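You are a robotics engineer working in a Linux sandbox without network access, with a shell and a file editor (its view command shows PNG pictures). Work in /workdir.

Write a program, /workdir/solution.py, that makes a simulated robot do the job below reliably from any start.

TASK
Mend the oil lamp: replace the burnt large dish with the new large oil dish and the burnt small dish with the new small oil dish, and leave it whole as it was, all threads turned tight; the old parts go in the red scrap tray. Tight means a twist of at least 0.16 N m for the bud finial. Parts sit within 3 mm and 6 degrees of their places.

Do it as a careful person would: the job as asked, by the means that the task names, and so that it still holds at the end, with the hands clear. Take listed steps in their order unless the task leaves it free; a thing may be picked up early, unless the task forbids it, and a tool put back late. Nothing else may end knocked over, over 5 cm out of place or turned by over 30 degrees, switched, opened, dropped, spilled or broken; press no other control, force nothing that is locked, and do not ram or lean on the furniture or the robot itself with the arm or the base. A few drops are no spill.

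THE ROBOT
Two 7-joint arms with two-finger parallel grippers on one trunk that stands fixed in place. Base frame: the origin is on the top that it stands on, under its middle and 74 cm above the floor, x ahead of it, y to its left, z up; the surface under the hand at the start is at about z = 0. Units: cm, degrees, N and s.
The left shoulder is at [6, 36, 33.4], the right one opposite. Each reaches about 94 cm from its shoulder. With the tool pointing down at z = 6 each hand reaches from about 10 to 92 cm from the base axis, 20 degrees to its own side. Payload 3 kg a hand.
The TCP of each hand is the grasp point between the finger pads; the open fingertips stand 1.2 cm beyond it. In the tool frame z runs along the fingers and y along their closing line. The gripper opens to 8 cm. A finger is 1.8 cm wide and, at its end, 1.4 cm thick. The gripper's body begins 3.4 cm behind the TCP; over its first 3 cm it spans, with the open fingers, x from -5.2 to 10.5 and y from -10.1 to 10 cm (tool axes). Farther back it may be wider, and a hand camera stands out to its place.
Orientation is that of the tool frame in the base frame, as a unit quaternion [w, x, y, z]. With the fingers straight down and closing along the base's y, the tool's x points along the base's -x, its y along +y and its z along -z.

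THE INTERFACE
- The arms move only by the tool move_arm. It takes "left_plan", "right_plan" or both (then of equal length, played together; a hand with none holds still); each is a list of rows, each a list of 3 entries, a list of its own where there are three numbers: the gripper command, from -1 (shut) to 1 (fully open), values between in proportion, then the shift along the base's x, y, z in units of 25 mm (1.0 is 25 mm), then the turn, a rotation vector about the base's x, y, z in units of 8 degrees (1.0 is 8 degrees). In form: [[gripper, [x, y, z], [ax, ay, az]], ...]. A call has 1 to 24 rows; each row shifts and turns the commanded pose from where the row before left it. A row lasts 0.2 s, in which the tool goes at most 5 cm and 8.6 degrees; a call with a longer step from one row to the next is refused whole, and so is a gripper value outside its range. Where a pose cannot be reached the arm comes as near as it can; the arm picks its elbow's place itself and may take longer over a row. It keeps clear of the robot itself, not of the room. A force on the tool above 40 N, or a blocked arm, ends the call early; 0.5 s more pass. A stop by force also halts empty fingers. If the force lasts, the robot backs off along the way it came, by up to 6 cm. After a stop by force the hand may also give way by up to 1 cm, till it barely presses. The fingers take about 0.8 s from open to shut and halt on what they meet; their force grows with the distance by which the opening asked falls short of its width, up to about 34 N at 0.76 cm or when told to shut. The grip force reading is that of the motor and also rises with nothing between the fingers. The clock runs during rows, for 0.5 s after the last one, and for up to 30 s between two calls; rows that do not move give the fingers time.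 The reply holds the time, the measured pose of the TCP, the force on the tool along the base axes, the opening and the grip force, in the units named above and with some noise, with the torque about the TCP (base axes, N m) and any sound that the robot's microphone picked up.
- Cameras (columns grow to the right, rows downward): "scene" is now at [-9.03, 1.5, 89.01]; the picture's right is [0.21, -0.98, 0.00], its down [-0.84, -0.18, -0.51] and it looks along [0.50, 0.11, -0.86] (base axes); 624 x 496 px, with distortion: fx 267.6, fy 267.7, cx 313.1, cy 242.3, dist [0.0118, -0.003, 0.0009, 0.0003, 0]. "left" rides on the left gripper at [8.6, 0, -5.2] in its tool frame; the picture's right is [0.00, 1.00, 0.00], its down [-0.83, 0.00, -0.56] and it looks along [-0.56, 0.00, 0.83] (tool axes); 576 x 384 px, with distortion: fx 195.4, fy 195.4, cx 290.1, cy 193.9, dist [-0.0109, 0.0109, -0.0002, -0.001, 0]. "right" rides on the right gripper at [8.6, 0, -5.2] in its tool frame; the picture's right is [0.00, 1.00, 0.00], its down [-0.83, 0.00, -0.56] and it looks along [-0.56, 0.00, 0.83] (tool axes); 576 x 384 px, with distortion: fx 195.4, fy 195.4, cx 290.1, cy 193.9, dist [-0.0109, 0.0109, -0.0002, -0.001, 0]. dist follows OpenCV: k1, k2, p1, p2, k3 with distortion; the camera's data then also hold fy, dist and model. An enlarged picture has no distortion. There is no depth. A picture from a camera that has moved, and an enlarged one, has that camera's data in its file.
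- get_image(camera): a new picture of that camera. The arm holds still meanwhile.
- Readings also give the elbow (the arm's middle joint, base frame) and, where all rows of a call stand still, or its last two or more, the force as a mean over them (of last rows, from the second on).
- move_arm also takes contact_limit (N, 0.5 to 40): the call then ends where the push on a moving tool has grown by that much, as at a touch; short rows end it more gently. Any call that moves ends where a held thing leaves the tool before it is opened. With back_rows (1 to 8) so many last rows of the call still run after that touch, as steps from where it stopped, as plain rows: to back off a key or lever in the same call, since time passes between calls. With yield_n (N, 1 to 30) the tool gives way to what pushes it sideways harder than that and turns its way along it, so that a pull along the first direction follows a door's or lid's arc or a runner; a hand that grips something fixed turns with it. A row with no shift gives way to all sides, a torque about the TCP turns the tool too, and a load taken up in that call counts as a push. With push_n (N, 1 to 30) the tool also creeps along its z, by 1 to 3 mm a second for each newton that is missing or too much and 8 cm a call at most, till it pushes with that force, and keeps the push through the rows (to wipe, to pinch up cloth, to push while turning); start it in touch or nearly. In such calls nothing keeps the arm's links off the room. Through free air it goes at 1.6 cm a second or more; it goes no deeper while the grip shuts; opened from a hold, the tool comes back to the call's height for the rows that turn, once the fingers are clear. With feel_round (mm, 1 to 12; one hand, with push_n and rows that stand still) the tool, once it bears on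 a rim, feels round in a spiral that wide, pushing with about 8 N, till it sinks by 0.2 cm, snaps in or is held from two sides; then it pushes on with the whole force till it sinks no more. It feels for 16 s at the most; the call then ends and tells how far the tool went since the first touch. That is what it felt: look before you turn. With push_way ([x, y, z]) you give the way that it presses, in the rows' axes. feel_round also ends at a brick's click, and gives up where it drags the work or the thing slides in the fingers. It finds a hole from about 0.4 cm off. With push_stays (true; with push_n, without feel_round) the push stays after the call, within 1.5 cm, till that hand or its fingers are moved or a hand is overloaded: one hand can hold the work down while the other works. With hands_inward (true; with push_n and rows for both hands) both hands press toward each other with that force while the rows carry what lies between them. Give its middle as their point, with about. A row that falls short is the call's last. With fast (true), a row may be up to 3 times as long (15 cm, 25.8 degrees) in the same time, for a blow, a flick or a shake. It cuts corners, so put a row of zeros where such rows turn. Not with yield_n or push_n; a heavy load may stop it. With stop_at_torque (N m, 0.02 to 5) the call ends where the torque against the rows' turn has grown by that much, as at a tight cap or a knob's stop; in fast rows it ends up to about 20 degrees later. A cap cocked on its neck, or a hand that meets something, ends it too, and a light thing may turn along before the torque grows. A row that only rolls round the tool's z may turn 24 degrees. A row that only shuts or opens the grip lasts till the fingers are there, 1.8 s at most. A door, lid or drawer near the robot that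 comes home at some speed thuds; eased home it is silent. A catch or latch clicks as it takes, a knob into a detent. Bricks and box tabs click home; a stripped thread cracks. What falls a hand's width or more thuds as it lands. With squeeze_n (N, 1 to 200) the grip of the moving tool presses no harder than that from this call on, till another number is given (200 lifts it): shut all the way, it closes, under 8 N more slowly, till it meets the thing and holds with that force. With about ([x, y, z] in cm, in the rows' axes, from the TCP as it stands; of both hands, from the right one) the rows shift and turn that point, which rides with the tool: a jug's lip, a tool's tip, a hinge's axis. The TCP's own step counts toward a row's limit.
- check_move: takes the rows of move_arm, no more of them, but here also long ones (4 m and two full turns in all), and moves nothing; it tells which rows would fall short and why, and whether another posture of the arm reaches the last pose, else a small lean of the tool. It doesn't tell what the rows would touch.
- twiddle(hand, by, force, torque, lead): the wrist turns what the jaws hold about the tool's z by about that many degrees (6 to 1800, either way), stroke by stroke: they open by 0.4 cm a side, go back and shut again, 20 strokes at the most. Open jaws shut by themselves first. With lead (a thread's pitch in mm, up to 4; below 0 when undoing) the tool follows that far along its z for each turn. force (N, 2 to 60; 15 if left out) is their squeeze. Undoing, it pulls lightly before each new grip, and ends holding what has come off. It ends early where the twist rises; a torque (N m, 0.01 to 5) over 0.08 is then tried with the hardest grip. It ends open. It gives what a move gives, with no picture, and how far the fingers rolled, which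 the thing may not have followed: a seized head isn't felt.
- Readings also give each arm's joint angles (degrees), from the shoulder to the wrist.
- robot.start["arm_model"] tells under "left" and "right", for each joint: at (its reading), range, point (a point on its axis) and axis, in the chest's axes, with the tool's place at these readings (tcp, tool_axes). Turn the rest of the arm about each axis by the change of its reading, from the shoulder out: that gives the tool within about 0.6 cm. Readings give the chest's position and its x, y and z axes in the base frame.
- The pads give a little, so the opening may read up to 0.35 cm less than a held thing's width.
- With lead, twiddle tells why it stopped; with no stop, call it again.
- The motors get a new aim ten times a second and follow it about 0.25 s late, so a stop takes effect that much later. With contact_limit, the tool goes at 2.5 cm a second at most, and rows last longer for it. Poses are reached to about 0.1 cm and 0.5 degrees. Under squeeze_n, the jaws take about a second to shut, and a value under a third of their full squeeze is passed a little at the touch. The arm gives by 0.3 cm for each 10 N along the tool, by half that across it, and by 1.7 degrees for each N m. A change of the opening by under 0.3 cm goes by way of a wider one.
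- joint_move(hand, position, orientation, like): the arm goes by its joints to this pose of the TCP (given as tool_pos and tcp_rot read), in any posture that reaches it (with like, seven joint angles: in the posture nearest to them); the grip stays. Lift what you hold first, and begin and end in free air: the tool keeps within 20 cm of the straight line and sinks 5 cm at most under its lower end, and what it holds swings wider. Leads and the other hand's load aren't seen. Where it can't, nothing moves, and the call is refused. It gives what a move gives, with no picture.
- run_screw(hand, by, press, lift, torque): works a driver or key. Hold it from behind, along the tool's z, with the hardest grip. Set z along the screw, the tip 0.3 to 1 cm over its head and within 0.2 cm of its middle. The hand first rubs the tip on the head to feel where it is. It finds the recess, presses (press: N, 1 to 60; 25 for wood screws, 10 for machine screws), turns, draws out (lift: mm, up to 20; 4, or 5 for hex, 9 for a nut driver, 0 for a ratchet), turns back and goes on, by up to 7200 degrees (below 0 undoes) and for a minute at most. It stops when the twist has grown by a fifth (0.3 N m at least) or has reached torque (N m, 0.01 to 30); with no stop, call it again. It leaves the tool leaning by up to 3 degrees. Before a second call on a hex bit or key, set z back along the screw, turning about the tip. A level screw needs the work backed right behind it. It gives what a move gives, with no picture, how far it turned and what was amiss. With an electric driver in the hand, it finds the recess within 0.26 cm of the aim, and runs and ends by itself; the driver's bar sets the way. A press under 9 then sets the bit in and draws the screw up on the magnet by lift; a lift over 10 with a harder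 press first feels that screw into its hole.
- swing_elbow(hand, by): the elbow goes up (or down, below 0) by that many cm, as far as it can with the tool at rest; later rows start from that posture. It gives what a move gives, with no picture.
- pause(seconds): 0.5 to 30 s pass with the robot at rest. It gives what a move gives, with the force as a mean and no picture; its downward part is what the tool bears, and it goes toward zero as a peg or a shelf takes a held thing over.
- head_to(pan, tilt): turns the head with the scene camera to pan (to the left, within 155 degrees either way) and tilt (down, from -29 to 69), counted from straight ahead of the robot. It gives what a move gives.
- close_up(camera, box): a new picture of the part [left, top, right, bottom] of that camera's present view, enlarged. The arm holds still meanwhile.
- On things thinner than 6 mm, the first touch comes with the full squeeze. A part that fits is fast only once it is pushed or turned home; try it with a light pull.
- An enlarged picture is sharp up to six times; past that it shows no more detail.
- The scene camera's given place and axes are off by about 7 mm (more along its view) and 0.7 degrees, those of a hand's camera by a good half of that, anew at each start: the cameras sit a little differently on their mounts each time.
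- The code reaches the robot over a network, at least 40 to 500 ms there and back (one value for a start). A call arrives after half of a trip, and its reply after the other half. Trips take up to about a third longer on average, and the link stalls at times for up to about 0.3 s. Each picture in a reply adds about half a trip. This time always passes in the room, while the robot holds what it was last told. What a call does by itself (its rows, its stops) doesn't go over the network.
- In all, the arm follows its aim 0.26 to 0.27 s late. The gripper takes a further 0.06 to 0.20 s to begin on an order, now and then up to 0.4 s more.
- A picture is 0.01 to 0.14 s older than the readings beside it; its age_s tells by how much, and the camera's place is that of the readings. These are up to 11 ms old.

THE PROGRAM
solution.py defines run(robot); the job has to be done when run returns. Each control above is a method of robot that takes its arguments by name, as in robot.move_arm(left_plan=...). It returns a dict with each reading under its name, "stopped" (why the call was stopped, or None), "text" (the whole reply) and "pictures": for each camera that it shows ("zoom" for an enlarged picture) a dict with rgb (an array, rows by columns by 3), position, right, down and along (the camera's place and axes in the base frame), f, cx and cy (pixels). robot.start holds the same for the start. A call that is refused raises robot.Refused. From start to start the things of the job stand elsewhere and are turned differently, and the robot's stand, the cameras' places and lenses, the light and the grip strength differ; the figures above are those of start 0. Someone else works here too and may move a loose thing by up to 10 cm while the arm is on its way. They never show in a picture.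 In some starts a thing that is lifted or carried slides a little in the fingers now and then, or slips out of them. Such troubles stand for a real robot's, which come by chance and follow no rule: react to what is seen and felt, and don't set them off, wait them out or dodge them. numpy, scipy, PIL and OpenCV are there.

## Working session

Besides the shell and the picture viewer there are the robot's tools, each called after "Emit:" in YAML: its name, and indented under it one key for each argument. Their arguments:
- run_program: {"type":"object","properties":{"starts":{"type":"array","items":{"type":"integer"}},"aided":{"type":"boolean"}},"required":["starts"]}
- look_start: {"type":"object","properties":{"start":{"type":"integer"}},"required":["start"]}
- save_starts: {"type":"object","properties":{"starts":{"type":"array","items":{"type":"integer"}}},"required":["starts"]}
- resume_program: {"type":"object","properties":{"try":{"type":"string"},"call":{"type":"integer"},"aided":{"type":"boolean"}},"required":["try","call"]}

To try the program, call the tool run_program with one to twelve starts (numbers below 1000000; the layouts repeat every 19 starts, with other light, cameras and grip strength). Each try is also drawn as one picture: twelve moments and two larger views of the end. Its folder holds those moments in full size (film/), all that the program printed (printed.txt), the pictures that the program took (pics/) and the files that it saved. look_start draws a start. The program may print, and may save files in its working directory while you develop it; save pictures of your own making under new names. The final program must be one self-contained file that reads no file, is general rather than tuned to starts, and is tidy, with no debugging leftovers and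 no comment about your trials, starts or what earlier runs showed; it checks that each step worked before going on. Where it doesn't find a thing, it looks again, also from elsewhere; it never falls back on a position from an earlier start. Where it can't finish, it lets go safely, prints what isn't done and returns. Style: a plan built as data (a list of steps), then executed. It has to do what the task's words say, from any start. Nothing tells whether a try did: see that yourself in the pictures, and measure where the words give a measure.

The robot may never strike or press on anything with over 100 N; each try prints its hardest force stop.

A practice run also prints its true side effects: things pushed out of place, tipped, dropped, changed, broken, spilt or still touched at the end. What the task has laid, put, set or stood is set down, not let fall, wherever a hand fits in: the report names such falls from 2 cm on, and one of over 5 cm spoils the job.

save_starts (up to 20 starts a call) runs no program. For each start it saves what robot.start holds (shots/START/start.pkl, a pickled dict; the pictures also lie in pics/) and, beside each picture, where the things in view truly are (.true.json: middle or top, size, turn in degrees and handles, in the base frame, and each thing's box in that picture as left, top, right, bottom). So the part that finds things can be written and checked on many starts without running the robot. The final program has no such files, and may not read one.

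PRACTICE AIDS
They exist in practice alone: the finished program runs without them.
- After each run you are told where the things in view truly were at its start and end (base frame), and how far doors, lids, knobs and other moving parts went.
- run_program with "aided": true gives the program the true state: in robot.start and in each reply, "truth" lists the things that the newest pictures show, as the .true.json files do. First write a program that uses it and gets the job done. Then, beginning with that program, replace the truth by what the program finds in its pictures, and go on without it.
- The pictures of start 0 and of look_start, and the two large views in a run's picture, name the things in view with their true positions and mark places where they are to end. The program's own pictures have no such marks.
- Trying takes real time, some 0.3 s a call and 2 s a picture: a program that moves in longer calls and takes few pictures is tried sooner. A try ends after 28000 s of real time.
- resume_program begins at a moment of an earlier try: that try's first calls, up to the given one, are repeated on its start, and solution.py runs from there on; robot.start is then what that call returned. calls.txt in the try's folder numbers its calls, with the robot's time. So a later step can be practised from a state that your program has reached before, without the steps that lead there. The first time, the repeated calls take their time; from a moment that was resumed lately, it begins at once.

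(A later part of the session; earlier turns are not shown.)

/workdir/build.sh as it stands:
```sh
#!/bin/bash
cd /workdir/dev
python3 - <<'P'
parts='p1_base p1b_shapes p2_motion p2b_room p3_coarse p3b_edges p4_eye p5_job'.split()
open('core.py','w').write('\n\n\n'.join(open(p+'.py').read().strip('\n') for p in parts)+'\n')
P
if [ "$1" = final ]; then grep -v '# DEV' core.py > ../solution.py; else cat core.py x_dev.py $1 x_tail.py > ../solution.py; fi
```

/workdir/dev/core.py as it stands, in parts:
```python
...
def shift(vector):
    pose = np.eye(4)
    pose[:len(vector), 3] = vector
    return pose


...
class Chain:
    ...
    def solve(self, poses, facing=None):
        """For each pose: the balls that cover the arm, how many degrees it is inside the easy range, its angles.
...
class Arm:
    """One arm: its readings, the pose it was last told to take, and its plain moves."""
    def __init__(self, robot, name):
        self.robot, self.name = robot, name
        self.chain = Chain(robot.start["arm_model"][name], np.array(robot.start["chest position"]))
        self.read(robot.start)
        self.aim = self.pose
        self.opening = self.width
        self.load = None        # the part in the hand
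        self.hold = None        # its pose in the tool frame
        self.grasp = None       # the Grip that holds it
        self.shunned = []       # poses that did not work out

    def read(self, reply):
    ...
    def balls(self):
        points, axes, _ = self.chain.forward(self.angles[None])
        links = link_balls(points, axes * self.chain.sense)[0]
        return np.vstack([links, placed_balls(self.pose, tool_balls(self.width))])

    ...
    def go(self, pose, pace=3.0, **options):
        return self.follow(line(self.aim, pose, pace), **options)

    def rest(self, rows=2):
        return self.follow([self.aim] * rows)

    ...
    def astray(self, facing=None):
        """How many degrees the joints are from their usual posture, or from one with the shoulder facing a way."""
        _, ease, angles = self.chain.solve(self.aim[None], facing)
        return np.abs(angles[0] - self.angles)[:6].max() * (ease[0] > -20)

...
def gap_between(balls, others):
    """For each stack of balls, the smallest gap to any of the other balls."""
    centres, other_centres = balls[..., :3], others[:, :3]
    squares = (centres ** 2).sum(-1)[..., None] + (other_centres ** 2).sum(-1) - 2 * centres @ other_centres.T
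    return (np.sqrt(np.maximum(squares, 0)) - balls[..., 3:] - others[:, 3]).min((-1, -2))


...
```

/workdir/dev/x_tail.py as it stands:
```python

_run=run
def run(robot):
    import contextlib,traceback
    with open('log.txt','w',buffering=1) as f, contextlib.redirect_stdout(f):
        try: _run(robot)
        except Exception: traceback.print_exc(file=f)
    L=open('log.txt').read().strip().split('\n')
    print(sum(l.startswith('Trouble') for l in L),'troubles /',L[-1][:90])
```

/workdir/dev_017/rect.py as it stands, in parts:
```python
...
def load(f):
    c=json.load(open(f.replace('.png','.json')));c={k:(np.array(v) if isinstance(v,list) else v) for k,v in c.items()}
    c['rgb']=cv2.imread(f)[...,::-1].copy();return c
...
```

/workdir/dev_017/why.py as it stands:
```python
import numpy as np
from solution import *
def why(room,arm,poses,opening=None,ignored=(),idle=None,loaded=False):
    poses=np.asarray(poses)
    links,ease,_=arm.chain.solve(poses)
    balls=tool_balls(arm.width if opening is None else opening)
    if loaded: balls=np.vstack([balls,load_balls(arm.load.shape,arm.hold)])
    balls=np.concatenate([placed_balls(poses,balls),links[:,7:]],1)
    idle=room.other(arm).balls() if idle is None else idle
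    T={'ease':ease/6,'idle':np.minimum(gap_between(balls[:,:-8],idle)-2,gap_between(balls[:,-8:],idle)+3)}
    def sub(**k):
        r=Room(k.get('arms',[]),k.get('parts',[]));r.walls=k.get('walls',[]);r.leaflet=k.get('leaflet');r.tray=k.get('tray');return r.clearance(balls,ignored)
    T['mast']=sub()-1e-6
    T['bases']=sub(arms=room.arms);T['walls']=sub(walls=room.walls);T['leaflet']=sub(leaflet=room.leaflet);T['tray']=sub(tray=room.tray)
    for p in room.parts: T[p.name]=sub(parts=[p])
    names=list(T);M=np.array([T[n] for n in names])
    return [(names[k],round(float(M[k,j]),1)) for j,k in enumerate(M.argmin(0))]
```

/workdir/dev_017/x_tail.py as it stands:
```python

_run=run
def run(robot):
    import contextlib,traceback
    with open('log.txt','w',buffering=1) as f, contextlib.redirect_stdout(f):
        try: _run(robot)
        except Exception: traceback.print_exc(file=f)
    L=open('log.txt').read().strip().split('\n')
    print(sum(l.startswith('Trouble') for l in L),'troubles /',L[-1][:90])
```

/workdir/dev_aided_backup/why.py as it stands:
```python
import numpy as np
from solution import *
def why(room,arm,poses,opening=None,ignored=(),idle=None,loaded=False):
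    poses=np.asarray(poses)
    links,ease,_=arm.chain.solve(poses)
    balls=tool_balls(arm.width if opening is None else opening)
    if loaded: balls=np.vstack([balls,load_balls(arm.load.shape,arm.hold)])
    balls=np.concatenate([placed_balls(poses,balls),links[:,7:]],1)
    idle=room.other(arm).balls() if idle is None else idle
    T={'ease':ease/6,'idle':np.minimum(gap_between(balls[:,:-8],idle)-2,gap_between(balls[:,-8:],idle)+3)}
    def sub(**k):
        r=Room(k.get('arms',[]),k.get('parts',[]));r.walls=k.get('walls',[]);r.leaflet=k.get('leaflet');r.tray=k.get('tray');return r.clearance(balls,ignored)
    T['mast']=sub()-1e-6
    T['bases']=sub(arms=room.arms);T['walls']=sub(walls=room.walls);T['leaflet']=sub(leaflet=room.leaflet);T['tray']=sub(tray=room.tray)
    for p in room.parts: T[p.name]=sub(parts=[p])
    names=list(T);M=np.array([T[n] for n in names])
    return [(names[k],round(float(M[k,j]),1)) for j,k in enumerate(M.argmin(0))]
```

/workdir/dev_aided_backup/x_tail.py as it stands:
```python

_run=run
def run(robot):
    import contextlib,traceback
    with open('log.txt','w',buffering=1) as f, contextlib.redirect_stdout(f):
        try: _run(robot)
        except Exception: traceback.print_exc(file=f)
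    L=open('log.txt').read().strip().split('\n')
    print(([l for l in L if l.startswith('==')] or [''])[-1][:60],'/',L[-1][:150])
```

Emit:
resume_program:
  try: "039_start1016"
  call: 221

```text
start 1016: the program ran to its end; ended at 347 s after 0 calls; force stops 0; side effects: none; picture: runs/041_start1016/film.png
truly, at the start (base frame, cm): oil lamp foot middle [35.2, -21.1, 5.7], turned -84.0 degrees; large oil dish middle [51.3, 13.2, 1.0], turned 160.0 degrees; lamp stem middle [35.2, -21.1, 7.5], turned -84.0 degrees; small oil dish middle [42.0, 28.9, 1.0], turned -147.0 degrees; bud finial middle [35.2, -21.1, 13.5], turned -84.0 degrees; burnt large dish middle [34.9, -21.1, 5.4], turned -84.0 degrees; burnt small dish middle [35.0, -21.1, 11.3], turned -84.0 degrees; scrap top [34.0, -46.0, 0.4], turned -90.0 degrees; leaflet middle [61.4, -26.2, 13.3], turned -85.0 degrees; red scrap tray middle [34.0, -46.0, 1.1], turned -90.0 degrees
truly, at the end (base frame, cm): oil lamp foot middle [35.2, -21.0, 5.7], turned -84.0 degrees; large oil dish middle [35.2, -21.3, 5.4], turned -12.0 degrees; lamp stem middle [39.1, -3.1, 2.8], turned 126.0 degrees; small oil dish middle [42.0, 28.9, 1.0], turned -147.0 degrees; burnt large dish middle [29.2, -45.4, 1.4], turned -174.0 degrees; burnt small dish middle [41.7, -46.0, 1.4], turned -84.0 degrees; scrap top [34.0, -46.0, 0.4], turned -90.0 degrees; leaflet middle [61.4, -26.2, 13.3], turned -85.0 degrees; red scrap tray middle [34.0, -46.0, 1.1], turned -90.0 degrees
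clock 347.2
left_tool_pos [32.51, -23.33, 26.85]
left_tcp_rot [-0.181, 0.941, -0.279, 0.063]
left_joint angles [21.7, 74.2, 94.3, 81.1, -83.9, 117.0, -111.3]
left_elbow [30.83, 17.35, 42.79]
right_tool_pos [13.25, -77.33, 36.01]
right_joint angles [-77.5, -23.7, -2.2, 139.0, -1.2, 64.5, 1.3]
right_elbow [4.57, -30.79, 65.59]
stopped None
[]
```

```bash
cd /workdir && ./build.sh && cp dev/core.py /tmp/core.py && cat /tmp/core.py dev/x_dev.py > solution.py && cat >> solution.py <<'P'
def run(robot):
    s=robot.start
    for k in ('clock','left_tool_pos','left_tcp_rot','left_joint angles','left_elbow','stopped'): print(k,s.get(k))
    print([l for l in s['text'].split('\n') if 'reach' in l])
    print(s.keys())
    if 'arm_model' not in s:
        s['arm_model']=MODEL
    A=Arm(robot,'left')
    l,e,q=A.chain.solve(A.aim[None]);print(e,q,A.astray())
    x, y, z, w = Rotation.from_matrix(A.aim[:3, :3]).as_quat().tolist()
    goal = dict(hand=A.name, position=A.aim[:3, 3].tolist(), orientation=[w, x, y, z])
    for like in list(np.linspace(A.angles,q[0],5)[1:])+[None]:
        try:
            A.read(robot.joint_move(**goal,**({} if like is None else dict(like=like.tolist()))));print('ok',like,A.angles)
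        except robot.Refused as e: print('refused',like,e)
P
python3 - <<'P'
import pickle
s=pickle.load(open('/workdir/shots/9/start.pkl','rb'))
open('/workdir/solution.py','a').write('\nMODEL='+repr(s['arm_model'])+'\n')
P
```

```text
(no output)
```

Emit:
resume_program:
  try: "039_start1016"
  call: 222

```text
start 1016: the program ran to its end; ended at 355 s after 5 calls; force stops 0; side effects: none; picture: runs/042_start1016/film.png
truly, at the start (base frame, cm): oil lamp foot middle [35.2, -21.1, 5.7], turned -84.0 degrees; large oil dish middle [51.3, 13.2, 1.0], turned 160.0 degrees; lamp stem middle [35.2, -21.1, 7.5], turned -84.0 degrees; small oil dish middle [42.0, 28.9, 1.0], turned -147.0 degrees; bud finial middle [35.2, -21.1, 13.5], turned -84.0 degrees; burnt large dish middle [34.9, -21.1, 5.4], turned -84.0 degrees; burnt small dish middle [35.0, -21.1, 11.3], turned -84.0 degrees; scrap top [34.0, -46.0, 0.4], turned -90.0 degrees; leaflet middle [61.4, -26.2, 13.3], turned -85.0 degrees; red scrap tray middle [34.0, -46.0, 1.1], turned -90.0 degrees
truly, at the end (base frame, cm): oil lamp foot middle [35.2, -21.0, 5.7], turned -84.0 degrees; large oil dish middle [35.2, -21.3, 5.4], turned -12.0 degrees; lamp stem middle [39.1, -3.1, 2.8], turned 126.0 degrees; small oil dish middle [42.0, 28.9, 1.0], turned -147.0 degrees; bud finial middle [60.0, 32.9, 2.9], turned -105.0 degrees; burnt large dish middle [29.2, -45.4, 1.4], turned -174.0 degrees; burnt small dish middle [41.7, -46.0, 1.4], turned -84.0 degrees; scrap top [34.0, -46.0, 0.4], turned -90.0 degrees; leaflet middle [61.4, -26.2, 13.3], turned -85.0 degrees; red scrap tray middle [34.0, -46.0, 1.1], turned -90.0 degrees
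clock 348.2
left_tool_pos [32.86, -21.18, 30.1]
left_tcp_rot [-0.169, 0.955, -0.232, 0.071]
left_joint angles [17.3, 72.2, 97.6, 85.0, -81.4, 118.2, -105.2]
left_elbow [31.73, 19.45, 44.29]
stopped None
[]
dict_keys(['stopped', 'text', 'clock', 'left_tool_pos', 'left_tcp_rot', 'left_wrist_force', 'left_moment', 'left_grip_width', 'left_gripper_force', 'left_joint angles', 'left_elbow', 'right_tool_pos', 'right_tcp_rot', 'right_wrist_force', 'right_moment', 'right_grip_width', 'right_gripper_force', 'right_joint angles', 'right_elbow', "left joints allow a turn about the tool's z of", 'chest position', 'chest axes', 'head pan, tilt', 'pictures', 'arm_model'])
[32.5] [[  70.02   23.12    0.     90.5   -17.82   78.99 -131.91]] 97.6
ok [  30.48   59.93   73.2    86.38  -65.5   108.4  -111.88] [  18.2   50.9   77.3   86.5  -60.2  101.  -110.1]
ok [  43.66   47.66   48.8    87.75  -49.61   98.59 -118.55] [  28.7   34.1   54.    88.5  -41.9   88.7 -118.3]
ok [  56.84   35.39   24.4    89.13  -33.71   88.79 -125.23] [  48.5   25.4   26.4   89.7  -27.8   82.3 -125.9]
ok [  70.02   23.12    0.     90.5   -17.82   78.99 -131.91] [  67.7   23.2    2.7   90.3  -18.7   79.4 -131.5]
ok None [  67.7   23.2    2.7   90.3  -18.7   79.4 -131.4]
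```

Emit:
resume_program:
  try: "039_start1016"
  call: 221

```text
start 1016: the program ran to its end; ended at 354 s after 5 calls; force stops 0; side effects: none; picture: runs/043_start1016/film.png
truly, at the start (base frame, cm): oil lamp foot middle [35.2, -21.1, 5.7], turned -84.0 degrees; large oil dish middle [51.3, 13.2, 1.0], turned 160.0 degrees; lamp stem middle [35.2, -21.1, 7.5], turned -84.0 degrees; small oil dish middle [42.0, 28.9, 1.0], turned -147.0 degrees; bud finial middle [35.2, -21.1, 13.5], turned -84.0 degrees; burnt large dish middle [34.9, -21.1, 5.4], turned -84.0 degrees; burnt small dish middle [35.0, -21.1, 11.3], turned -84.0 degrees; scrap top [34.0, -46.0, 0.4], turned -90.0 degrees; leaflet middle [61.4, -26.2, 13.3], turned -85.0 degrees; red scrap tray middle [34.0, -46.0, 1.1], turned -90.0 degrees
truly, at the end (base frame, cm): oil lamp foot middle [35.2, -21.0, 5.7], turned -84.0 degrees; large oil dish middle [35.2, -21.3, 5.4], turned -12.0 degrees; lamp stem middle [39.1, -3.1, 2.8], turned 126.0 degrees; small oil dish middle [42.0, 28.9, 1.0], turned -147.0 degrees; bud finial middle [60.0, 32.9, 2.9], turned -105.0 degrees; burnt large dish middle [29.2, -45.4, 1.4], turned -174.0 degrees; scrap top [34.0, -46.0, 0.4], turned -90.0 degrees; leaflet middle [61.4, -26.2, 13.3], turned -85.0 degrees; red scrap tray middle [34.0, -46.0, 1.1], turned -90.0 degrees
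clock 347.2
left_tool_pos [32.51, -23.33, 26.85]
left_tcp_rot [-0.181, 0.941, -0.279, 0.063]
left_joint angles [21.7, 74.2, 94.3, 81.1, -83.9, 117.0, -111.3]
left_elbow [30.83, 17.35, 42.79]
stopped None
[]
dict_keys(['stopped', 'text', 'clock', 'left_tool_pos', 'left_tcp_rot', 'left_wrist_force', 'left_moment', 'left_grip_width', 'left_gripper_force', 'left_joint angles', 'left_elbow', 'right_tool_pos', 'right_tcp_rot', 'right_wrist_force', 'right_moment', 'right_grip_width', 'right_gripper_force', 'right_joint angles', 'right_elbow', "left joints allow a turn about the tool's z of", 'chest position', 'chest axes', 'head pan, tilt', 'pictures', 'arm_model'])
[28.41] [[  71.05   28.82    0.     86.41  -18.24   78.57 -136.15]] 94.3
ok [  34.04   62.86   70.72   82.43  -67.49  107.39 -117.51] [  23.9   54.6   73.4   82.1  -62.3  101.  -115.5]
ok [  46.38   51.51   47.15   83.76  -51.07   97.79 -123.72] [  33.7   39.6   51.1   84.2  -44.8   89.1 -122.2]
ok [  58.71   40.17   23.58   85.09  -34.66   88.18 -129.94] [  51.1   31.3   25.8   85.6  -30.5   82.3 -129.2]
ok [  71.05   28.82    0.     86.41  -18.24   78.57 -136.15] [  68.9   28.9    2.8   86.4  -19.6   78.9 -135.4]
ok None [  68.8   28.9    2.9   86.4  -19.6   78.9 -135.3]
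```

Emit:
resume_program:
  try: "039_start1016"
  call: 235

```text
start 1016: the program ran to its end; ended at 376 s after 5 calls; force stops 0; side effects: none; picture: runs/044_start1016/film.png
truly, at the start (base frame, cm): oil lamp foot middle [35.2, -21.1, 5.7], turned -84.0 degrees; large oil dish middle [51.3, 13.2, 1.0], turned 160.0 degrees; lamp stem middle [35.2, -21.1, 7.5], turned -84.0 degrees; small oil dish middle [42.0, 28.9, 1.0], turned -147.0 degrees; bud finial middle [35.2, -21.1, 13.5], turned -84.0 degrees; burnt large dish middle [34.9, -21.1, 5.4], turned -84.0 degrees; burnt small dish middle [35.0, -21.1, 11.3], turned -84.0 degrees; scrap top [34.0, -46.0, 0.4], turned -90.0 degrees; leaflet middle [61.4, -26.2, 13.3], turned -85.0 degrees; red scrap tray middle [34.0, -46.0, 1.1], turned -90.0 degrees
truly, at the end (base frame, cm): oil lamp foot middle [35.2, -21.0, 5.7], turned -84.0 degrees; large oil dish middle [35.2, -21.3, 5.4], turned -12.0 degrees; lamp stem middle [39.1, -3.1, 2.8], turned 126.0 degrees; small oil dish middle [42.0, 28.9, 1.0], turned -147.0 degrees; bud finial middle [60.0, 32.9, 2.9], turned -105.0 degrees; burnt large dish middle [29.2, -45.4, 1.4], turned -174.0 degrees; burnt small dish middle [41.7, -46.0, 1.4], turned -84.0 degrees; scrap top [34.0, -46.0, 0.4], turned -90.0 degrees
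clock 368.9
left_tool_pos [33.2, -16.28, 60.97]
left_tcp_rot [-0.145, 0.975, -0.143, 0.091]
left_joint angles [49.4, 45.6, 88.4, 26.1, -87.9, 139.8, -129.1]
left_elbow [14.23, 13.55, 55.49]
stopped None
['left hand out of reach, approached as far as the arm can: row 2 (row 2: the arm is stretched; short by 0.6 cm and 0.0 degrees)']
dict_keys(['stopped', 'text', 'clock', 'left_tool_pos', 'left_tcp_rot', 'left_wrist_force', 'left_moment', 'left_grip_width', 'left_gripper_force', 'left_joint angles', 'left_elbow', 'left hand out of reach, approached as far as the arm can', 'right_tool_pos', 'right_tcp_rot', 'right_wrist_force', 'right_moment', 'right_grip_width', 'right_gripper_force', 'right_joint angles', 'right_elbow', "left joints allow a turn about the tool's z of", 'chest position', 'chest axes', 'head pan, tilt', 'pictures', 'arm_model'])
   REACH left 368.9 ['left hand out of reach, approached as far as the arm can: row 2 (row 2: the arm is stretched; short by 0.6 cm and 0.0 degrees)']
[-22.66] [[  70.15   28.66    0.     35.34  -20.76  124.26 -137.08]] 0.0
ok [  54.59   41.36   66.3    28.41  -71.12  135.92 -131.09] [  49.3   45.3   87.2   26.4  -86.6  139.6 -128.8]
ok [  59.77   37.13   44.2    30.72  -54.33  132.03 -133.09] [  52.2   35.8   49.8   29.9  -52.1  131.6 -130.6]
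ok [  64.96   32.89   22.1    33.03  -37.55  128.15 -135.08] [  58.9   29.9   24.8   35.   -33.9  126.4 -133.1]
ok [  70.15   28.66    0.     35.34  -20.76  124.26 -137.08] [  70.6   28.7   -1.1   35.3  -20.1  124.2 -137.3]
ok None [  70.6   28.7   -1.1   35.4  -20.1  124.2 -137.3]
```

```bash
cd /workdir/runs/039_start1016 && ls film pics | tail -32; for f in $(ls pics/*.json | tail -9); do python3 -c "
import json,sys
d=json.load(open('$f'));print('$f',{k:d[k] for k in d if k in ('position','along','camera','age_s')})"; done
```

```text
156_zoom.json
156_zoom.png
162_zoom.json
162_zoom.png
167_zoom.json
167_zoom.png
173_zoom.json
173_zoom.png
181_zoom.json
181_zoom.png
188_zoom.json
188_zoom.png
196_left.json
196_left.png
204_zoom.json
204_zoom.png
210_zoom.json
210_zoom.png
211_left.json
211_left.png
222_zoom.json
222_zoom.png
231_zoom.json
231_zoom.png
244_zoom.json
244_zoom.png
245_zoom.json
245_zoom.png
246_zoom.json
246_zoom.png
263_zoom.json
263_zoom.png
pics/204_zoom.json {'position': [39.69, -40.91, 12.45], 'along': [-0.6293, -0.1512, -0.7623], 'age_s': 0.105}
pics/210_zoom.json {'position': [39.78, -40.9, 12.61], 'along': [-0.6297, -0.1441, -0.7633], 'age_s': 0.083}
pics/211_left.json {'position': [39.78, -40.9, 12.61], 'along': [-0.6297, -0.1442, -0.7633], 'age_s': 0.084}
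pics/222_zoom.json {'position': [49.99, 25.02, 12.05], 'along': [0.2025, -0.6197, -0.7581], 'age_s': 0.08}
pics/231_zoom.json {'position': [50.31, 24.54, 12.04], 'along': [0.1822, -0.6205, -0.7627], 'age_s': 0.109}
pics/244_zoom.json {'position': [37.52, -32.48, 20.15], 'along': [-0.2502, 0.6184, -0.745], 'age_s': 0.086}
pics/245_zoom.json {'position': [37.52, -32.48, 20.15], 'along': [-0.2507, 0.6185, -0.7447], 'age_s': 0.107}
pics/246_zoom.json {'position': [37.51, -32.48, 20.16], 'along': [-0.2507, 0.6185, -0.7447], 'age_s': 0.111}
pics/263_zoom.json {'position': [37.04, -33.15, 15.07], 'along': [-0.2508, 0.6189, -0.7444], 'age_s': 0.11}
```

View /workdir/runs/041_start1016/film.png

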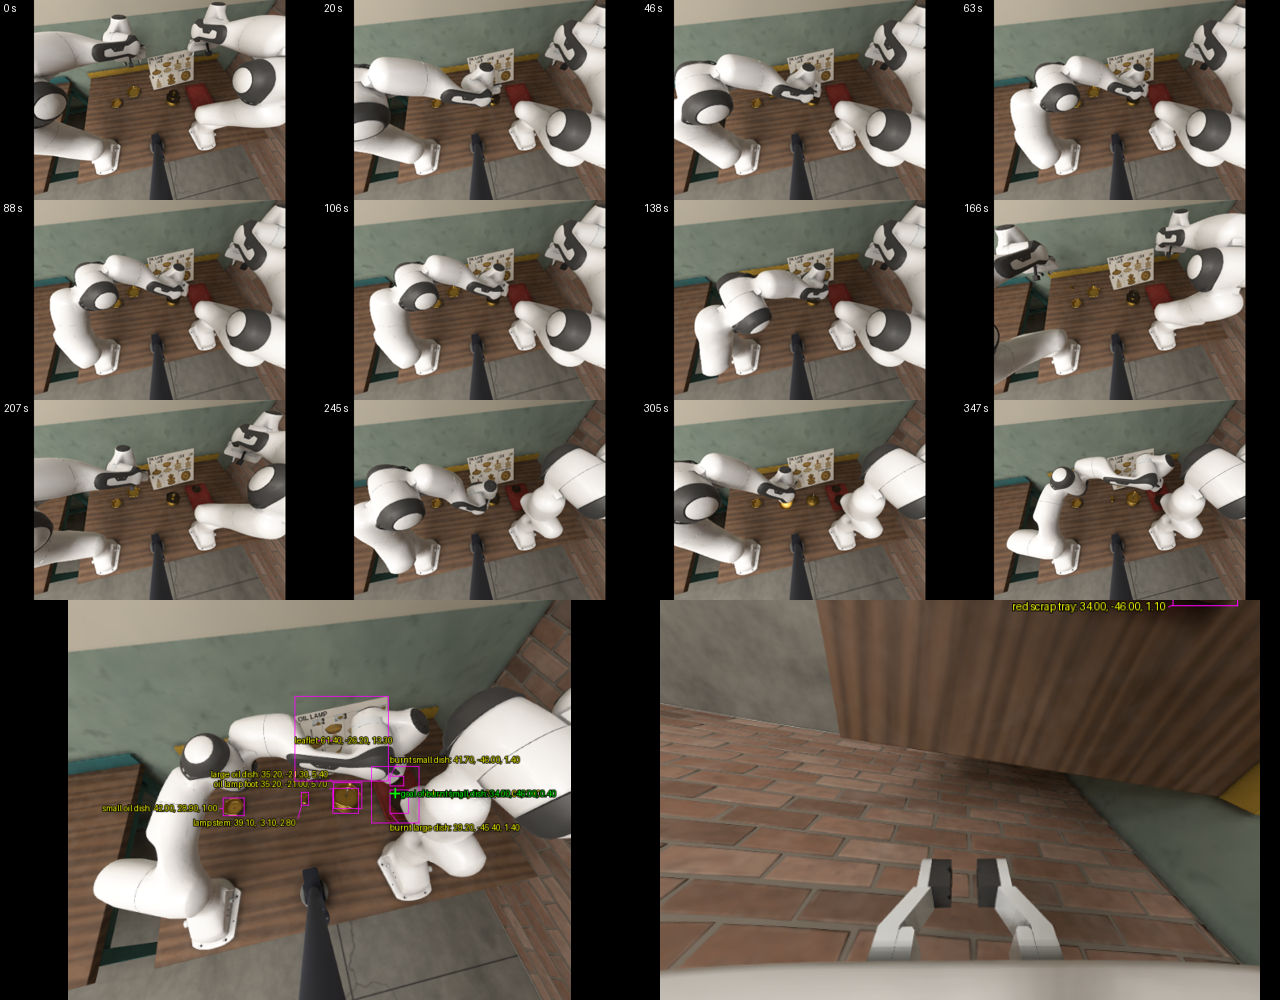

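```bash
cd /workdir && cat > solution.py <<'P'
def run(robot):
    s=robot.start
    for k in ('clock','left_tool_pos','left_tcp_rot','left_joint angles','left_elbow','left_grip_width','stopped'): print(k,s.get(k))
    print([l for l in s['text'].split('\n') if 'reach' in l])
    print(robot.check_move(left_plan=[[-0.6,[0,0,1],[0,0,0]]]*4)['text'])
P
```

```text
(no output)
```

Emit:
resume_program:
  try: "039_start1016"
  call: 218

```text
start 1016: the program ran to its end; ended at 342 s after 1 calls; force stops 0; side effects: none; picture: runs/045_start1016/film.png
truly, at the start (base frame, cm): oil lamp foot middle [35.2, -21.1, 5.7], turned -84.0 degrees; large oil dish middle [51.3, 13.2, 1.0], turned 160.0 degrees; lamp stem middle [35.2, -21.1, 7.5], turned -84.0 degrees; small oil dish middle [42.0, 28.9, 1.0], turned -147.0 degrees; bud finial middle [35.2, -21.1, 13.5], turned -84.0 degrees; burnt large dish middle [34.9, -21.1, 5.4], turned -84.0 degrees; burnt small dish middle [35.0, -21.1, 11.3], turned -84.0 degrees; scrap top [34.0, -46.0, 0.4], turned -90.0 degrees; leaflet middle [61.4, -26.2, 13.3], turned -85.0 degrees; red scrap tray middle [34.0, -46.0, 1.1], turned -90.0 degrees
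truly, at the end (base frame, cm): oil lamp foot middle [35.2, -21.0, 5.7], turned -84.0 degrees; large oil dish middle [35.2, -21.3, 5.4], turned -12.0 degrees; lamp stem middle [39.1, -3.1, 2.8], turned 126.0 degrees; small oil dish middle [42.0, 28.9, 1.0], turned -147.0 degrees; burnt large dish middle [29.2, -45.4, 1.4], turned -174.0 degrees; burnt small dish middle [41.7, -46.0, 1.4], turned -84.0 degrees; red scrap tray middle [34.0, -46.0, 1.1], turned -90.0 degrees; leaflet middle [61.4, -26.2, 13.3], turned -85.0 degrees
clock 341.9
left_tool_pos [31.79, -25.62, 15.54]
left_tcp_rot [-0.202, 0.927, -0.31, 0.062]
left_joint angles [26.6, 81.2, 86.2, 78.6, -89.6, 110.8, -113.8]
left_elbow [30.03, 14.75, 37.89]
left_grip_width 1.31
stopped None
[]
every row is in reach
```

```bash
cd /workdir && cat /tmp/core.py dev/x_dev.py > solution.py && cat >> solution.py <<'P'
def run(robot):
    A=Arm(robot,'left');B=Arm(robot,'right')
    def st(t,r=None):
        a=A.balls();b=B.balls()
        print(t,r,A.pose[:3,3],A.angles,'gap',gap_between(a[7:15],b).round(1),gap_between(a[15:],b).round(1))
    st('start');top=A.aim
    for k in range(6):
        low=shift([-0.3-.25*k,-0.5-.25*k,-6.5])@top
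        st('down',A.go(low,1.0));A.rest(5);st('rest')
        r=A.go(top,2.0);st('up',r)
        if r:
            for j in range(3): st('again',A.go(top,2.0))
            break
P
```

```text
(no output)
```

Emit:
resume_program:
  try: "039_start1016"
  call: 218

```text
start 1016: the program ran to its end; ended at 365 s after 18 calls; force stops 0; side effects: none; picture: runs/046_start1016/film.png
truly, at the start (base frame, cm): oil lamp foot middle [35.2, -21.1, 5.7], turned -84.0 degrees; large oil dish middle [51.3, 13.2, 1.0], turned 160.0 degrees; lamp stem middle [35.2, -21.1, 7.5], turned -84.0 degrees; small oil dish middle [42.0, 28.9, 1.0], turned -147.0 degrees; bud finial middle [35.2, -21.1, 13.5], turned -84.0 degrees; burnt large dish middle [34.9, -21.1, 5.4], turned -84.0 degrees; burnt small dish middle [35.0, -21.1, 11.3], turned -84.0 degrees; scrap top [34.0, -46.0, 0.4], turned -90.0 degrees; leaflet middle [61.4, -26.2, 13.3], turned -85.0 degrees; red scrap tray middle [34.0, -46.0, 1.1], turned -90.0 degrees
truly, at the end (base frame, cm): oil lamp foot middle [35.2, -21.0, 5.7], turned -84.0 degrees; large oil dish middle [35.2, -21.3, 5.4], turned -12.0 degrees; lamp stem middle [39.1, -3.1, 2.8], turned 126.0 degrees; small oil dish middle [42.0, 28.9, 1.0], turned -147.0 degrees; bud finial middle [60.0, 32.9, 2.9], turned -105.0 degrees; burnt large dish middle [29.2, -45.4, 1.4], turned -174.0 degrees; red scrap tray middle [34.0, -46.0, 1.1], turned -90.0 degrees; leaflet middle [61.4, -26.2, 13.3], turned -85.0 degrees
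04.1 -113. ] gap 3.4 1.8
rest None [ 31.54 -26.12   9.07] [  28.4   82.9   79.4   77.4  -89.5  104.1 -113. ] gap 3.4 1.7
up None [ 31.87 -25.57  15.48] [  26.7   78.2   82.9   78.8  -86.1  108.1 -113.9] gap 3.8 2.8
   REACH left 348.2 ['left hand out of reach, approached as far as the arm can: row 3 (row 3: the arm would meet the other arm; short by 0.4 cm and 0.0 degrees)']
down out of reach [ 31.59 -25.95  13.07] [  27.8   79.4   80.9   78.1  -86.6  106.2 -113.5] gap 3.0 1.9
rest None [ 31.62 -25.94  13.1 ] [  27.7   79.4   80.9   78.1  -86.7  106.2 -113.5] gap 3.1 1.9
up None [ 31.79 -25.51  15.59] [  26.5   78.4   83.3   79.1  -86.4  108.5 -113.7] gap 3.9 2.8
   REACH left 352.1 ['left hand out of reach, approached as far as the arm can: row 3 (row 3: the arm would meet the other arm; short by 1.0 cm and 0.0 degrees)']
down out of reach [ 31.59 -25.76  13.88] [  27.3   79.2   81.9   78.6  -86.8  107.1 -113.4] gap 3.3 2.1
rest None [ 31.6  -25.77  13.91] [  27.3   79.2   81.9   78.6  -86.8  107.1 -113.4] gap 3.3 2.1
up None [ 31.88 -25.64  15.62] [  26.9   77.7   82.5   78.5  -85.6  107.9 -114. ] gap 3.8 2.9
   REACH left 355.4 ['left hand out of reach, approached as far as the arm can: row 1 (row 1: the arm would meet the other arm; short by 0.5 cm and 0.0 degrees)']
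down out of reach [ 31.74 -25.79  15.11] [  27.3   78.    82.    78.2  -85.7  107.6 -113.9] gap 3.5 2.6
rest None [ 31.74 -25.78  15.12] [  27.3   78.    82.1   78.3  -85.7  107.5 -113.9] gap 3.5 2.6
up None [ 31.8  -25.57  15.56] [  26.8   77.5   82.3   78.8  -85.3  107.7 -113.8] gap 3.8 2.8
   REACH left 358.9 ['left hand out of reach, approached as far as the arm can: row 2 (row 2: the arm would meet the other arm; short by 1.0 cm and 0.0 degrees)']
down out of reach [ 31.66 -25.74  14.83] [  27.1   78.8   82.7   78.6  -86.6  107.9 -113.7] gap 3.5 2.4
rest None [ 31.67 -25.73  14.83] [  27.1   78.8   82.7   78.6  -86.6  107.9 -113.7] gap 3.5 2.4
up None [ 31.8  -25.57  15.54] [  26.8   78.2   82.9   78.8  -86.1  108.2 -113.8] gap 3.7 2.8
   REACH left 362.1 ['left hand out of reach, approached as far as the arm can: row 1 (row 1: the arm would meet the other arm; short by 0.4 cm and 0.0 degrees)']
down out of reach [ 31.63 -25.7   15.01] [  27.1   78.4   82.5   78.6  -86.2  107.8 -113.6] gap 3.5 2.5
rest None [ 31.65 -25.69  15.03] [  27.1   78.4   82.5   78.6  -86.2  107.8 -113.7] gap 3.5 2.5
up None [ 31.87 -25.63  15.53] [  26.9   78.    82.7   78.6  -85.9  108.  -114. ] gap 3.7 2.9
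```

```bash
cd /workdir && cat mk.sh && cat dev/mock.py && nproc
```

```text
#!/bin/bash
cd /workdir; export OMP_NUM_THREADS=1 OPENBLAS_NUM_THREADS=1
python3 dev/mock.py 0 1 2 3 4 5 6 7 8 9 > /tmp/a.txt 2>&1 & python3 dev/mock.py 10 11 12 13 14 15 16 17 18 > /tmp/b.txt 2>&1; wait; cat /tmp/a.txt /tmp/b.txt | cut -c1-400
import sys,pickle,json,time,io,contextlib,traceback
sys.path.insert(0,'.')
import os;os.environ['MOCK']='1'
import solution as S
from solution import *
class Mock:
    Refused=KeyboardInterrupt
    def __init__(s,i):
        s.start=pickle.load(open(f'shots/{i}/start.pkl','rb'));s.mock={}
        for c in ('scene','left','right'):
            for t in json.load(open(f'shots/{i}/pics/000_{c}.true.json'))['things']: s.mock[t['name']]=t
        if 'lamp stem' not in s.mock:
            f=s.mock['oil lamp foot'];s.mock['lamp stem']=dict(name='lamp stem',centre=[*f['centre'][:2],7.5],yaw=0,foot_top_z=[4.7,10.3])
        s.t=0
        import glob
        s.real=[f for d in sorted(glob.glob(f'runs/0[1-9][0-9]_start{i}')) if d[5:8]>'016' for f in sorted(glob.glob(d+'/pics/0*_scene.png'))[1:2]]
    def get_image(s,camera):
        if camera=='scene' and s.real:
            from PIL import Image
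            j=json.load(open(s.real[0][:-3]+'json'));j['rgb']=np.array(Image.open(s.real[0]).convert('RGB'));return {'pictures':{camera:j}}
        return {'pictures':{camera:s.start['pictures'][camera]}}
def setup(i,jitter=0):
    R=Mock(i);J=Job(R);R.low=9;rng=np.random.default_rng(jitter)
    def follow(arm,poses,**o):
        for a,b in zip([arm.aim]+poses,poses):
            d,w=difference(a,b);assert length(d)<=5 and length(w)<24
        if len(poses)>3 and 'contact_limit' not in o: R.low=min(R.low,arm.chain.solve(np.array(poses))[1].min())
        R.t+=.2*len(poses)+.7*np.ceil(len(poses)/24);arm.aim=arm.pose=poses[-1];arm.angles=arm.chain.solve(arm.pose[None])[2][0]
        arm.width=arm.opening or (5.6 if arm.width==7 else np.mean(R.cur.shape.thickness) if arm.load is None else arm.width)
    def face(arm,way=None): arm.angles=arm.chain.solve(arm.aim[None],way)[2][0]
    S.Arm.take_posture=face;S.Arm.follow=follow;S.show=S.dump=S.report=lambda *a:None
    S.Job.lower=lambda s,arm,h,push,fine=0:arm.go(raised(arm.aim,h+(.1 if fine else .35)-arm.aim[2,3]),.3)
    S.Job.tighten=lambda s:s.move('finial','lamp')
    def true(parts):
        for p in parts:
            if not p.measured: p.pose=hub(R.mock[NAMES[p.name]])
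            p.measured=True
    S.Job.look=lambda s,arm,p:true([p])
    S.Eye.close=lambda *a:None;S.Eye.align=lambda *a:True;S.Eye.measure_load=lambda *a:None;S.Job.approach_tray=lambda s,arm:s.travel_to(arm,raised(s.choose_target(arm,'tray'),12)@inverse(arm.hold));S.Job.check_in_tray=S.Job.overview_of=lambda *a:None;S.Eye.wide=lambda s:type('P',(),dict(sort_colours=lambda *a:0))();S.Job.finial_rise=lambda *a:0
    S.camera_error=lambda v,p,w:true(p) or np.eye(4);S.support=lambda *a:1
    b0=J.robot_balls()
    if not R.real: J.robot_balls=lambda:b0
    S.spot_pattern=(lambda p,pat,y=(0,),a=None:(1,hub(R.mock['large oil dish'])) if abs(pat[0][0][0,0]-LARGE_DISH.rim+.9)<.01 and pat[0][1]=='brass' else spot_pattern(p,pat,y,a)) if i%19==0 else spot_pattern
    sp=S.spot_pattern;S.spot_pattern=lambda p,pat,*a:(lambda r:(r[0]+.4*(pat[0][1]=="red"),r[1]))(sp(p,pat,*a))
    return R,J
def step(R,J,title,act,args):
    R.cur=J.parts[args[0] if args else 'finial'];buf=io.StringIO();fail=''
    try:
        with contextlib.redirect_stdout(buf): getattr(J,act.__name__)(*args)
    except Trouble as e: fail=f' FAIL {title}: {e}'
    L=[];[L.append(l) for l in buf.getvalue().split('\n') if l and l[0]!=' ' and l.rsplit(' ',1)[0] not in [x.rsplit(' ',1)[0] for x in L]]
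    return ','.join(l.replace(R.cur.name+' ','').replace(' None','').replace('right','R').replace('left','L').replace(' lamp','').replace(' tray','').replace(' table','') for l in L),fail
def run_one(i):
    R,J=setup(i);out=f'{i}:'
    for st in PLAN[:-1]:
        o,fail=step(R,J,*st);out+='|'+o+fail
        if fail: break
    t=R.mock['leaflet'];L=J.room.leaflet
    if L is not None: out+=f" leaf {length(L[:2,3]-t['centre'][:2]):.1f}/{wrap(bearing(L[:3,0])-t['yaw']-90):.0f} side {J.room.walls[1][1]:.0f}"
    print(out.replace('|||||',''),f'T={R.t:.0f} e{R.low:.0f}',flush=True)
if __name__=='__main__':
    for i in (map(int,sys.argv[1:]) if sys.argv[1:] else range(19)): run_one(i)
2
```

```bash
cd /workdir && ./build.sh && time ./mk.sh > /tmp/before.txt; cat /tmp/before.txt
```

```text
0:L 2.92|R 0.56|R 2.59|L 1.24|R 1.94|R 1.5,L 0.67|R 2.01 leaf 0.8/0 side 64 T=388 e1
1:R 3.0|L 3.0|R 3.0|L 1.86|L 1.94|R 1.49|L 1.87 leaf 0.5/-1 side 108 T=341 e6
2:R 3.0|L 3.0|R 3.0|L 1.66|L 1.15|L 1.86|L 1.87 leaf 0.8/-1 side 110 T=312 e7
3:R 3.0|L 3.0|R 3.0|L 1.86|L 2.31|L 1.86|L 2.97 leaf 0.9/-0 side 93 T=304 e9
4:R 3.0|L 2.53|R 1.48|L 1.86|L 1.93|R 1.86|L 2.47 leaf 1.4/-1 side 105 T=369 e4
5:R 1.17|L 2.14|R 1.35|L [33.  9.  0.] 1.95,L 1.76|L 0.98|L 1.86|L 2.01 leaf 1.3/-2 side 99 T=322 e5
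6:R 2.28|L 2.18|R 2.06|L 1.86|L 2.54|L 1.86|L 1.89 leaf 2.8/2 side 105 T=308 e5
7:R 2.59|L 2.58|R 2.68|L 1.86|L 2.15|R 1.86|L 2.13 leaf 0.5/2 side 87 T=373 e5
8:R 1.8|L 2.09|R 0.97|L 1.86|L 2.09|L 1.86|L 1.9 leaf 3.8/-11 side 107 T=306 e5
9:R 3.0|L 2.68|R 1.57|L 1.86|L 1.93|L 1.86|L 2.01 leaf 0.4/-3 side 90 T=323 e4
10:L 2.89|L 2.0|L 3.0|L 1.86|L 1.59|R 1.86|L 3.0 leaf 0.3/-0 side 76 T=316 e7
11:R 3.0|L 3.0|R 3.0|L 1.86|L 2.29|L 1.86|L 2.13 leaf 0.8/-1 side 93 T=316 e7
12:L 3.0|L 2.42|R 3.0|L 1.86|L 2.02|L 1.86|L 2.23 leaf 0.6/1 side 67 T=309 e9
13:R 3.0|L 3.0|R 2.45|L 1.86|L 2.3|L 1.36|L 3.0 leaf 0.8/-0 side 106 T=319 e2
14:R 2.65|L 1.43|R 1.72|L 1.86|L 2.6|L 1.86|L 2.01 leaf 1.4/1 side 101 T=307 e8
15:L [30.  9.  0.] 2.53,R 1.86|L 1.89|R 0.62|L 1.86|L 2.13|L 1.86|L 2.2 leaf 0.4/1 side 99 T=349 e3
16:L [33. 18.  0.] 1.77,R 1.86|L [42.  0.  0.] 1.48|L [36. 18.  0.] 2.05,R 1.86|L 1.86,R [36. 18.  0.] 1.21|L 1.56|L 1.86|L 2.19 leaf 0.5/-1 side 96 T=466 e6
17:R 1.91|L 2.03|R 1.05|L 1.86|L 1.98|L 1.86|L 2.01 leaf 0.8/2 side 98 T=318 e2
18:R 0.7|L 2.17|R 1.27|L 1.86|L 2.1|L 1.86|L 2.2 leaf 0.3/1 side 97 T=320 e4
real	3m4.785s
user	4m49.551s
sys	0m27.626s
```

```bash
cd /workdir && grep -n "spot\|^[a-z]" runs/040_start1016/log.txt | head -20; cat dev/why.py; python3 - <<'P'
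import pickle,numpy as np
np.set_printoptions(precision=2,suppress=True)
s=pickle.load(open('/workdir/runs/040_start1016/state1.pkl','rb'))
print(s['walls'],s['leaflet'],s['tray'][:3,3],len(s['spots']),[len(a['shunned']) for a in s['arms']])
P
```

```text
5:   spot leaflet 0.98 [ 60.84 -26.71] 4 True
6:   spot tray 0.89 [ 34.07 -46.73] 89 True
7:   spot lamp 0.93 [ 35.  -22.8] 0 True
8:   spot new large dish 1.0 [51.08 11.6 ] 0 True
9:   spot new small dish 1.0 [41.91 27.09] 0 True
40:burnt small dish right tray None 2.05
58:stem left table None 2.65
73:burnt large dish left tray None 1.78
94:new large dish right lamp None 1.03
123:stem left lamp None 1.58
132:stem left lamp None 1.93
146:new small dish left lamp None 1.86
148:new small dish left lamp None 1.86
162:finial left lamp None 2.04
194:head pan, tilt: [-12.0, 60.5]
195:fingers rolled: 1.0
196:strokes: 2
197:stopped: the twist at the wrist rose to the torque asked for
import numpy as np
from solution import *
def why(room,arm,poses,opening=None,ignored=(),idle=None,loaded=False):
    poses=np.asarray(poses)
    links,ease,_=arm.chain.solve(poses)
    balls=tool_balls(arm.width if opening is None else opening)
    if loaded: balls=np.vstack([balls,load_balls(arm.load.shape,arm.hold)])
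    balls=np.concatenate([placed_balls(poses,balls),links[:,7:]],1)
    idle=room.other(arm).balls() if idle is None else idle
    T={'ease':ease/6,'idle':np.minimum(gap_between(balls[:,:-8],idle)-2,gap_between(balls[:,-8:],idle)+3)}
    def sub(**k):
        r=Room(k.get('arms',[]),k.get('parts',[]));r.walls=k.get('walls',[]);r.leaflet=k.get('leaflet');r.tray=k.get('tray');return r.clearance(balls,ignored)
    T['mast']=sub()-1e-6
    T['bases']=sub(arms=room.arms);T['walls']=sub(walls=room.walls);T['leaflet']=sub(leaflet=room.leaflet);T['tray']=sub(tray=room.tray)
    for p in room.parts: T[p.name]=sub(parts=[p])
    names=list(T);M=np.array([T[n] for n in names])
    return [(names[k],round(float(M[k,j]),1)) for j,k in enumerate(M.argmin(0))]
[(array([1., 0., 0.]), np.float64(77.21231648589992)), (array([ 0., -1.,  0.]), np.float64(88.22968316059))] [[  1.    -0.06   0.    61.05]
 [  0.06   1.     0.   -24.94]
 [  0.     0.     1.     0.  ]
 [  0.     0.     0.     1.  ]] [ 33.59 -45.83   0.  ] 298 [0, 0]
```

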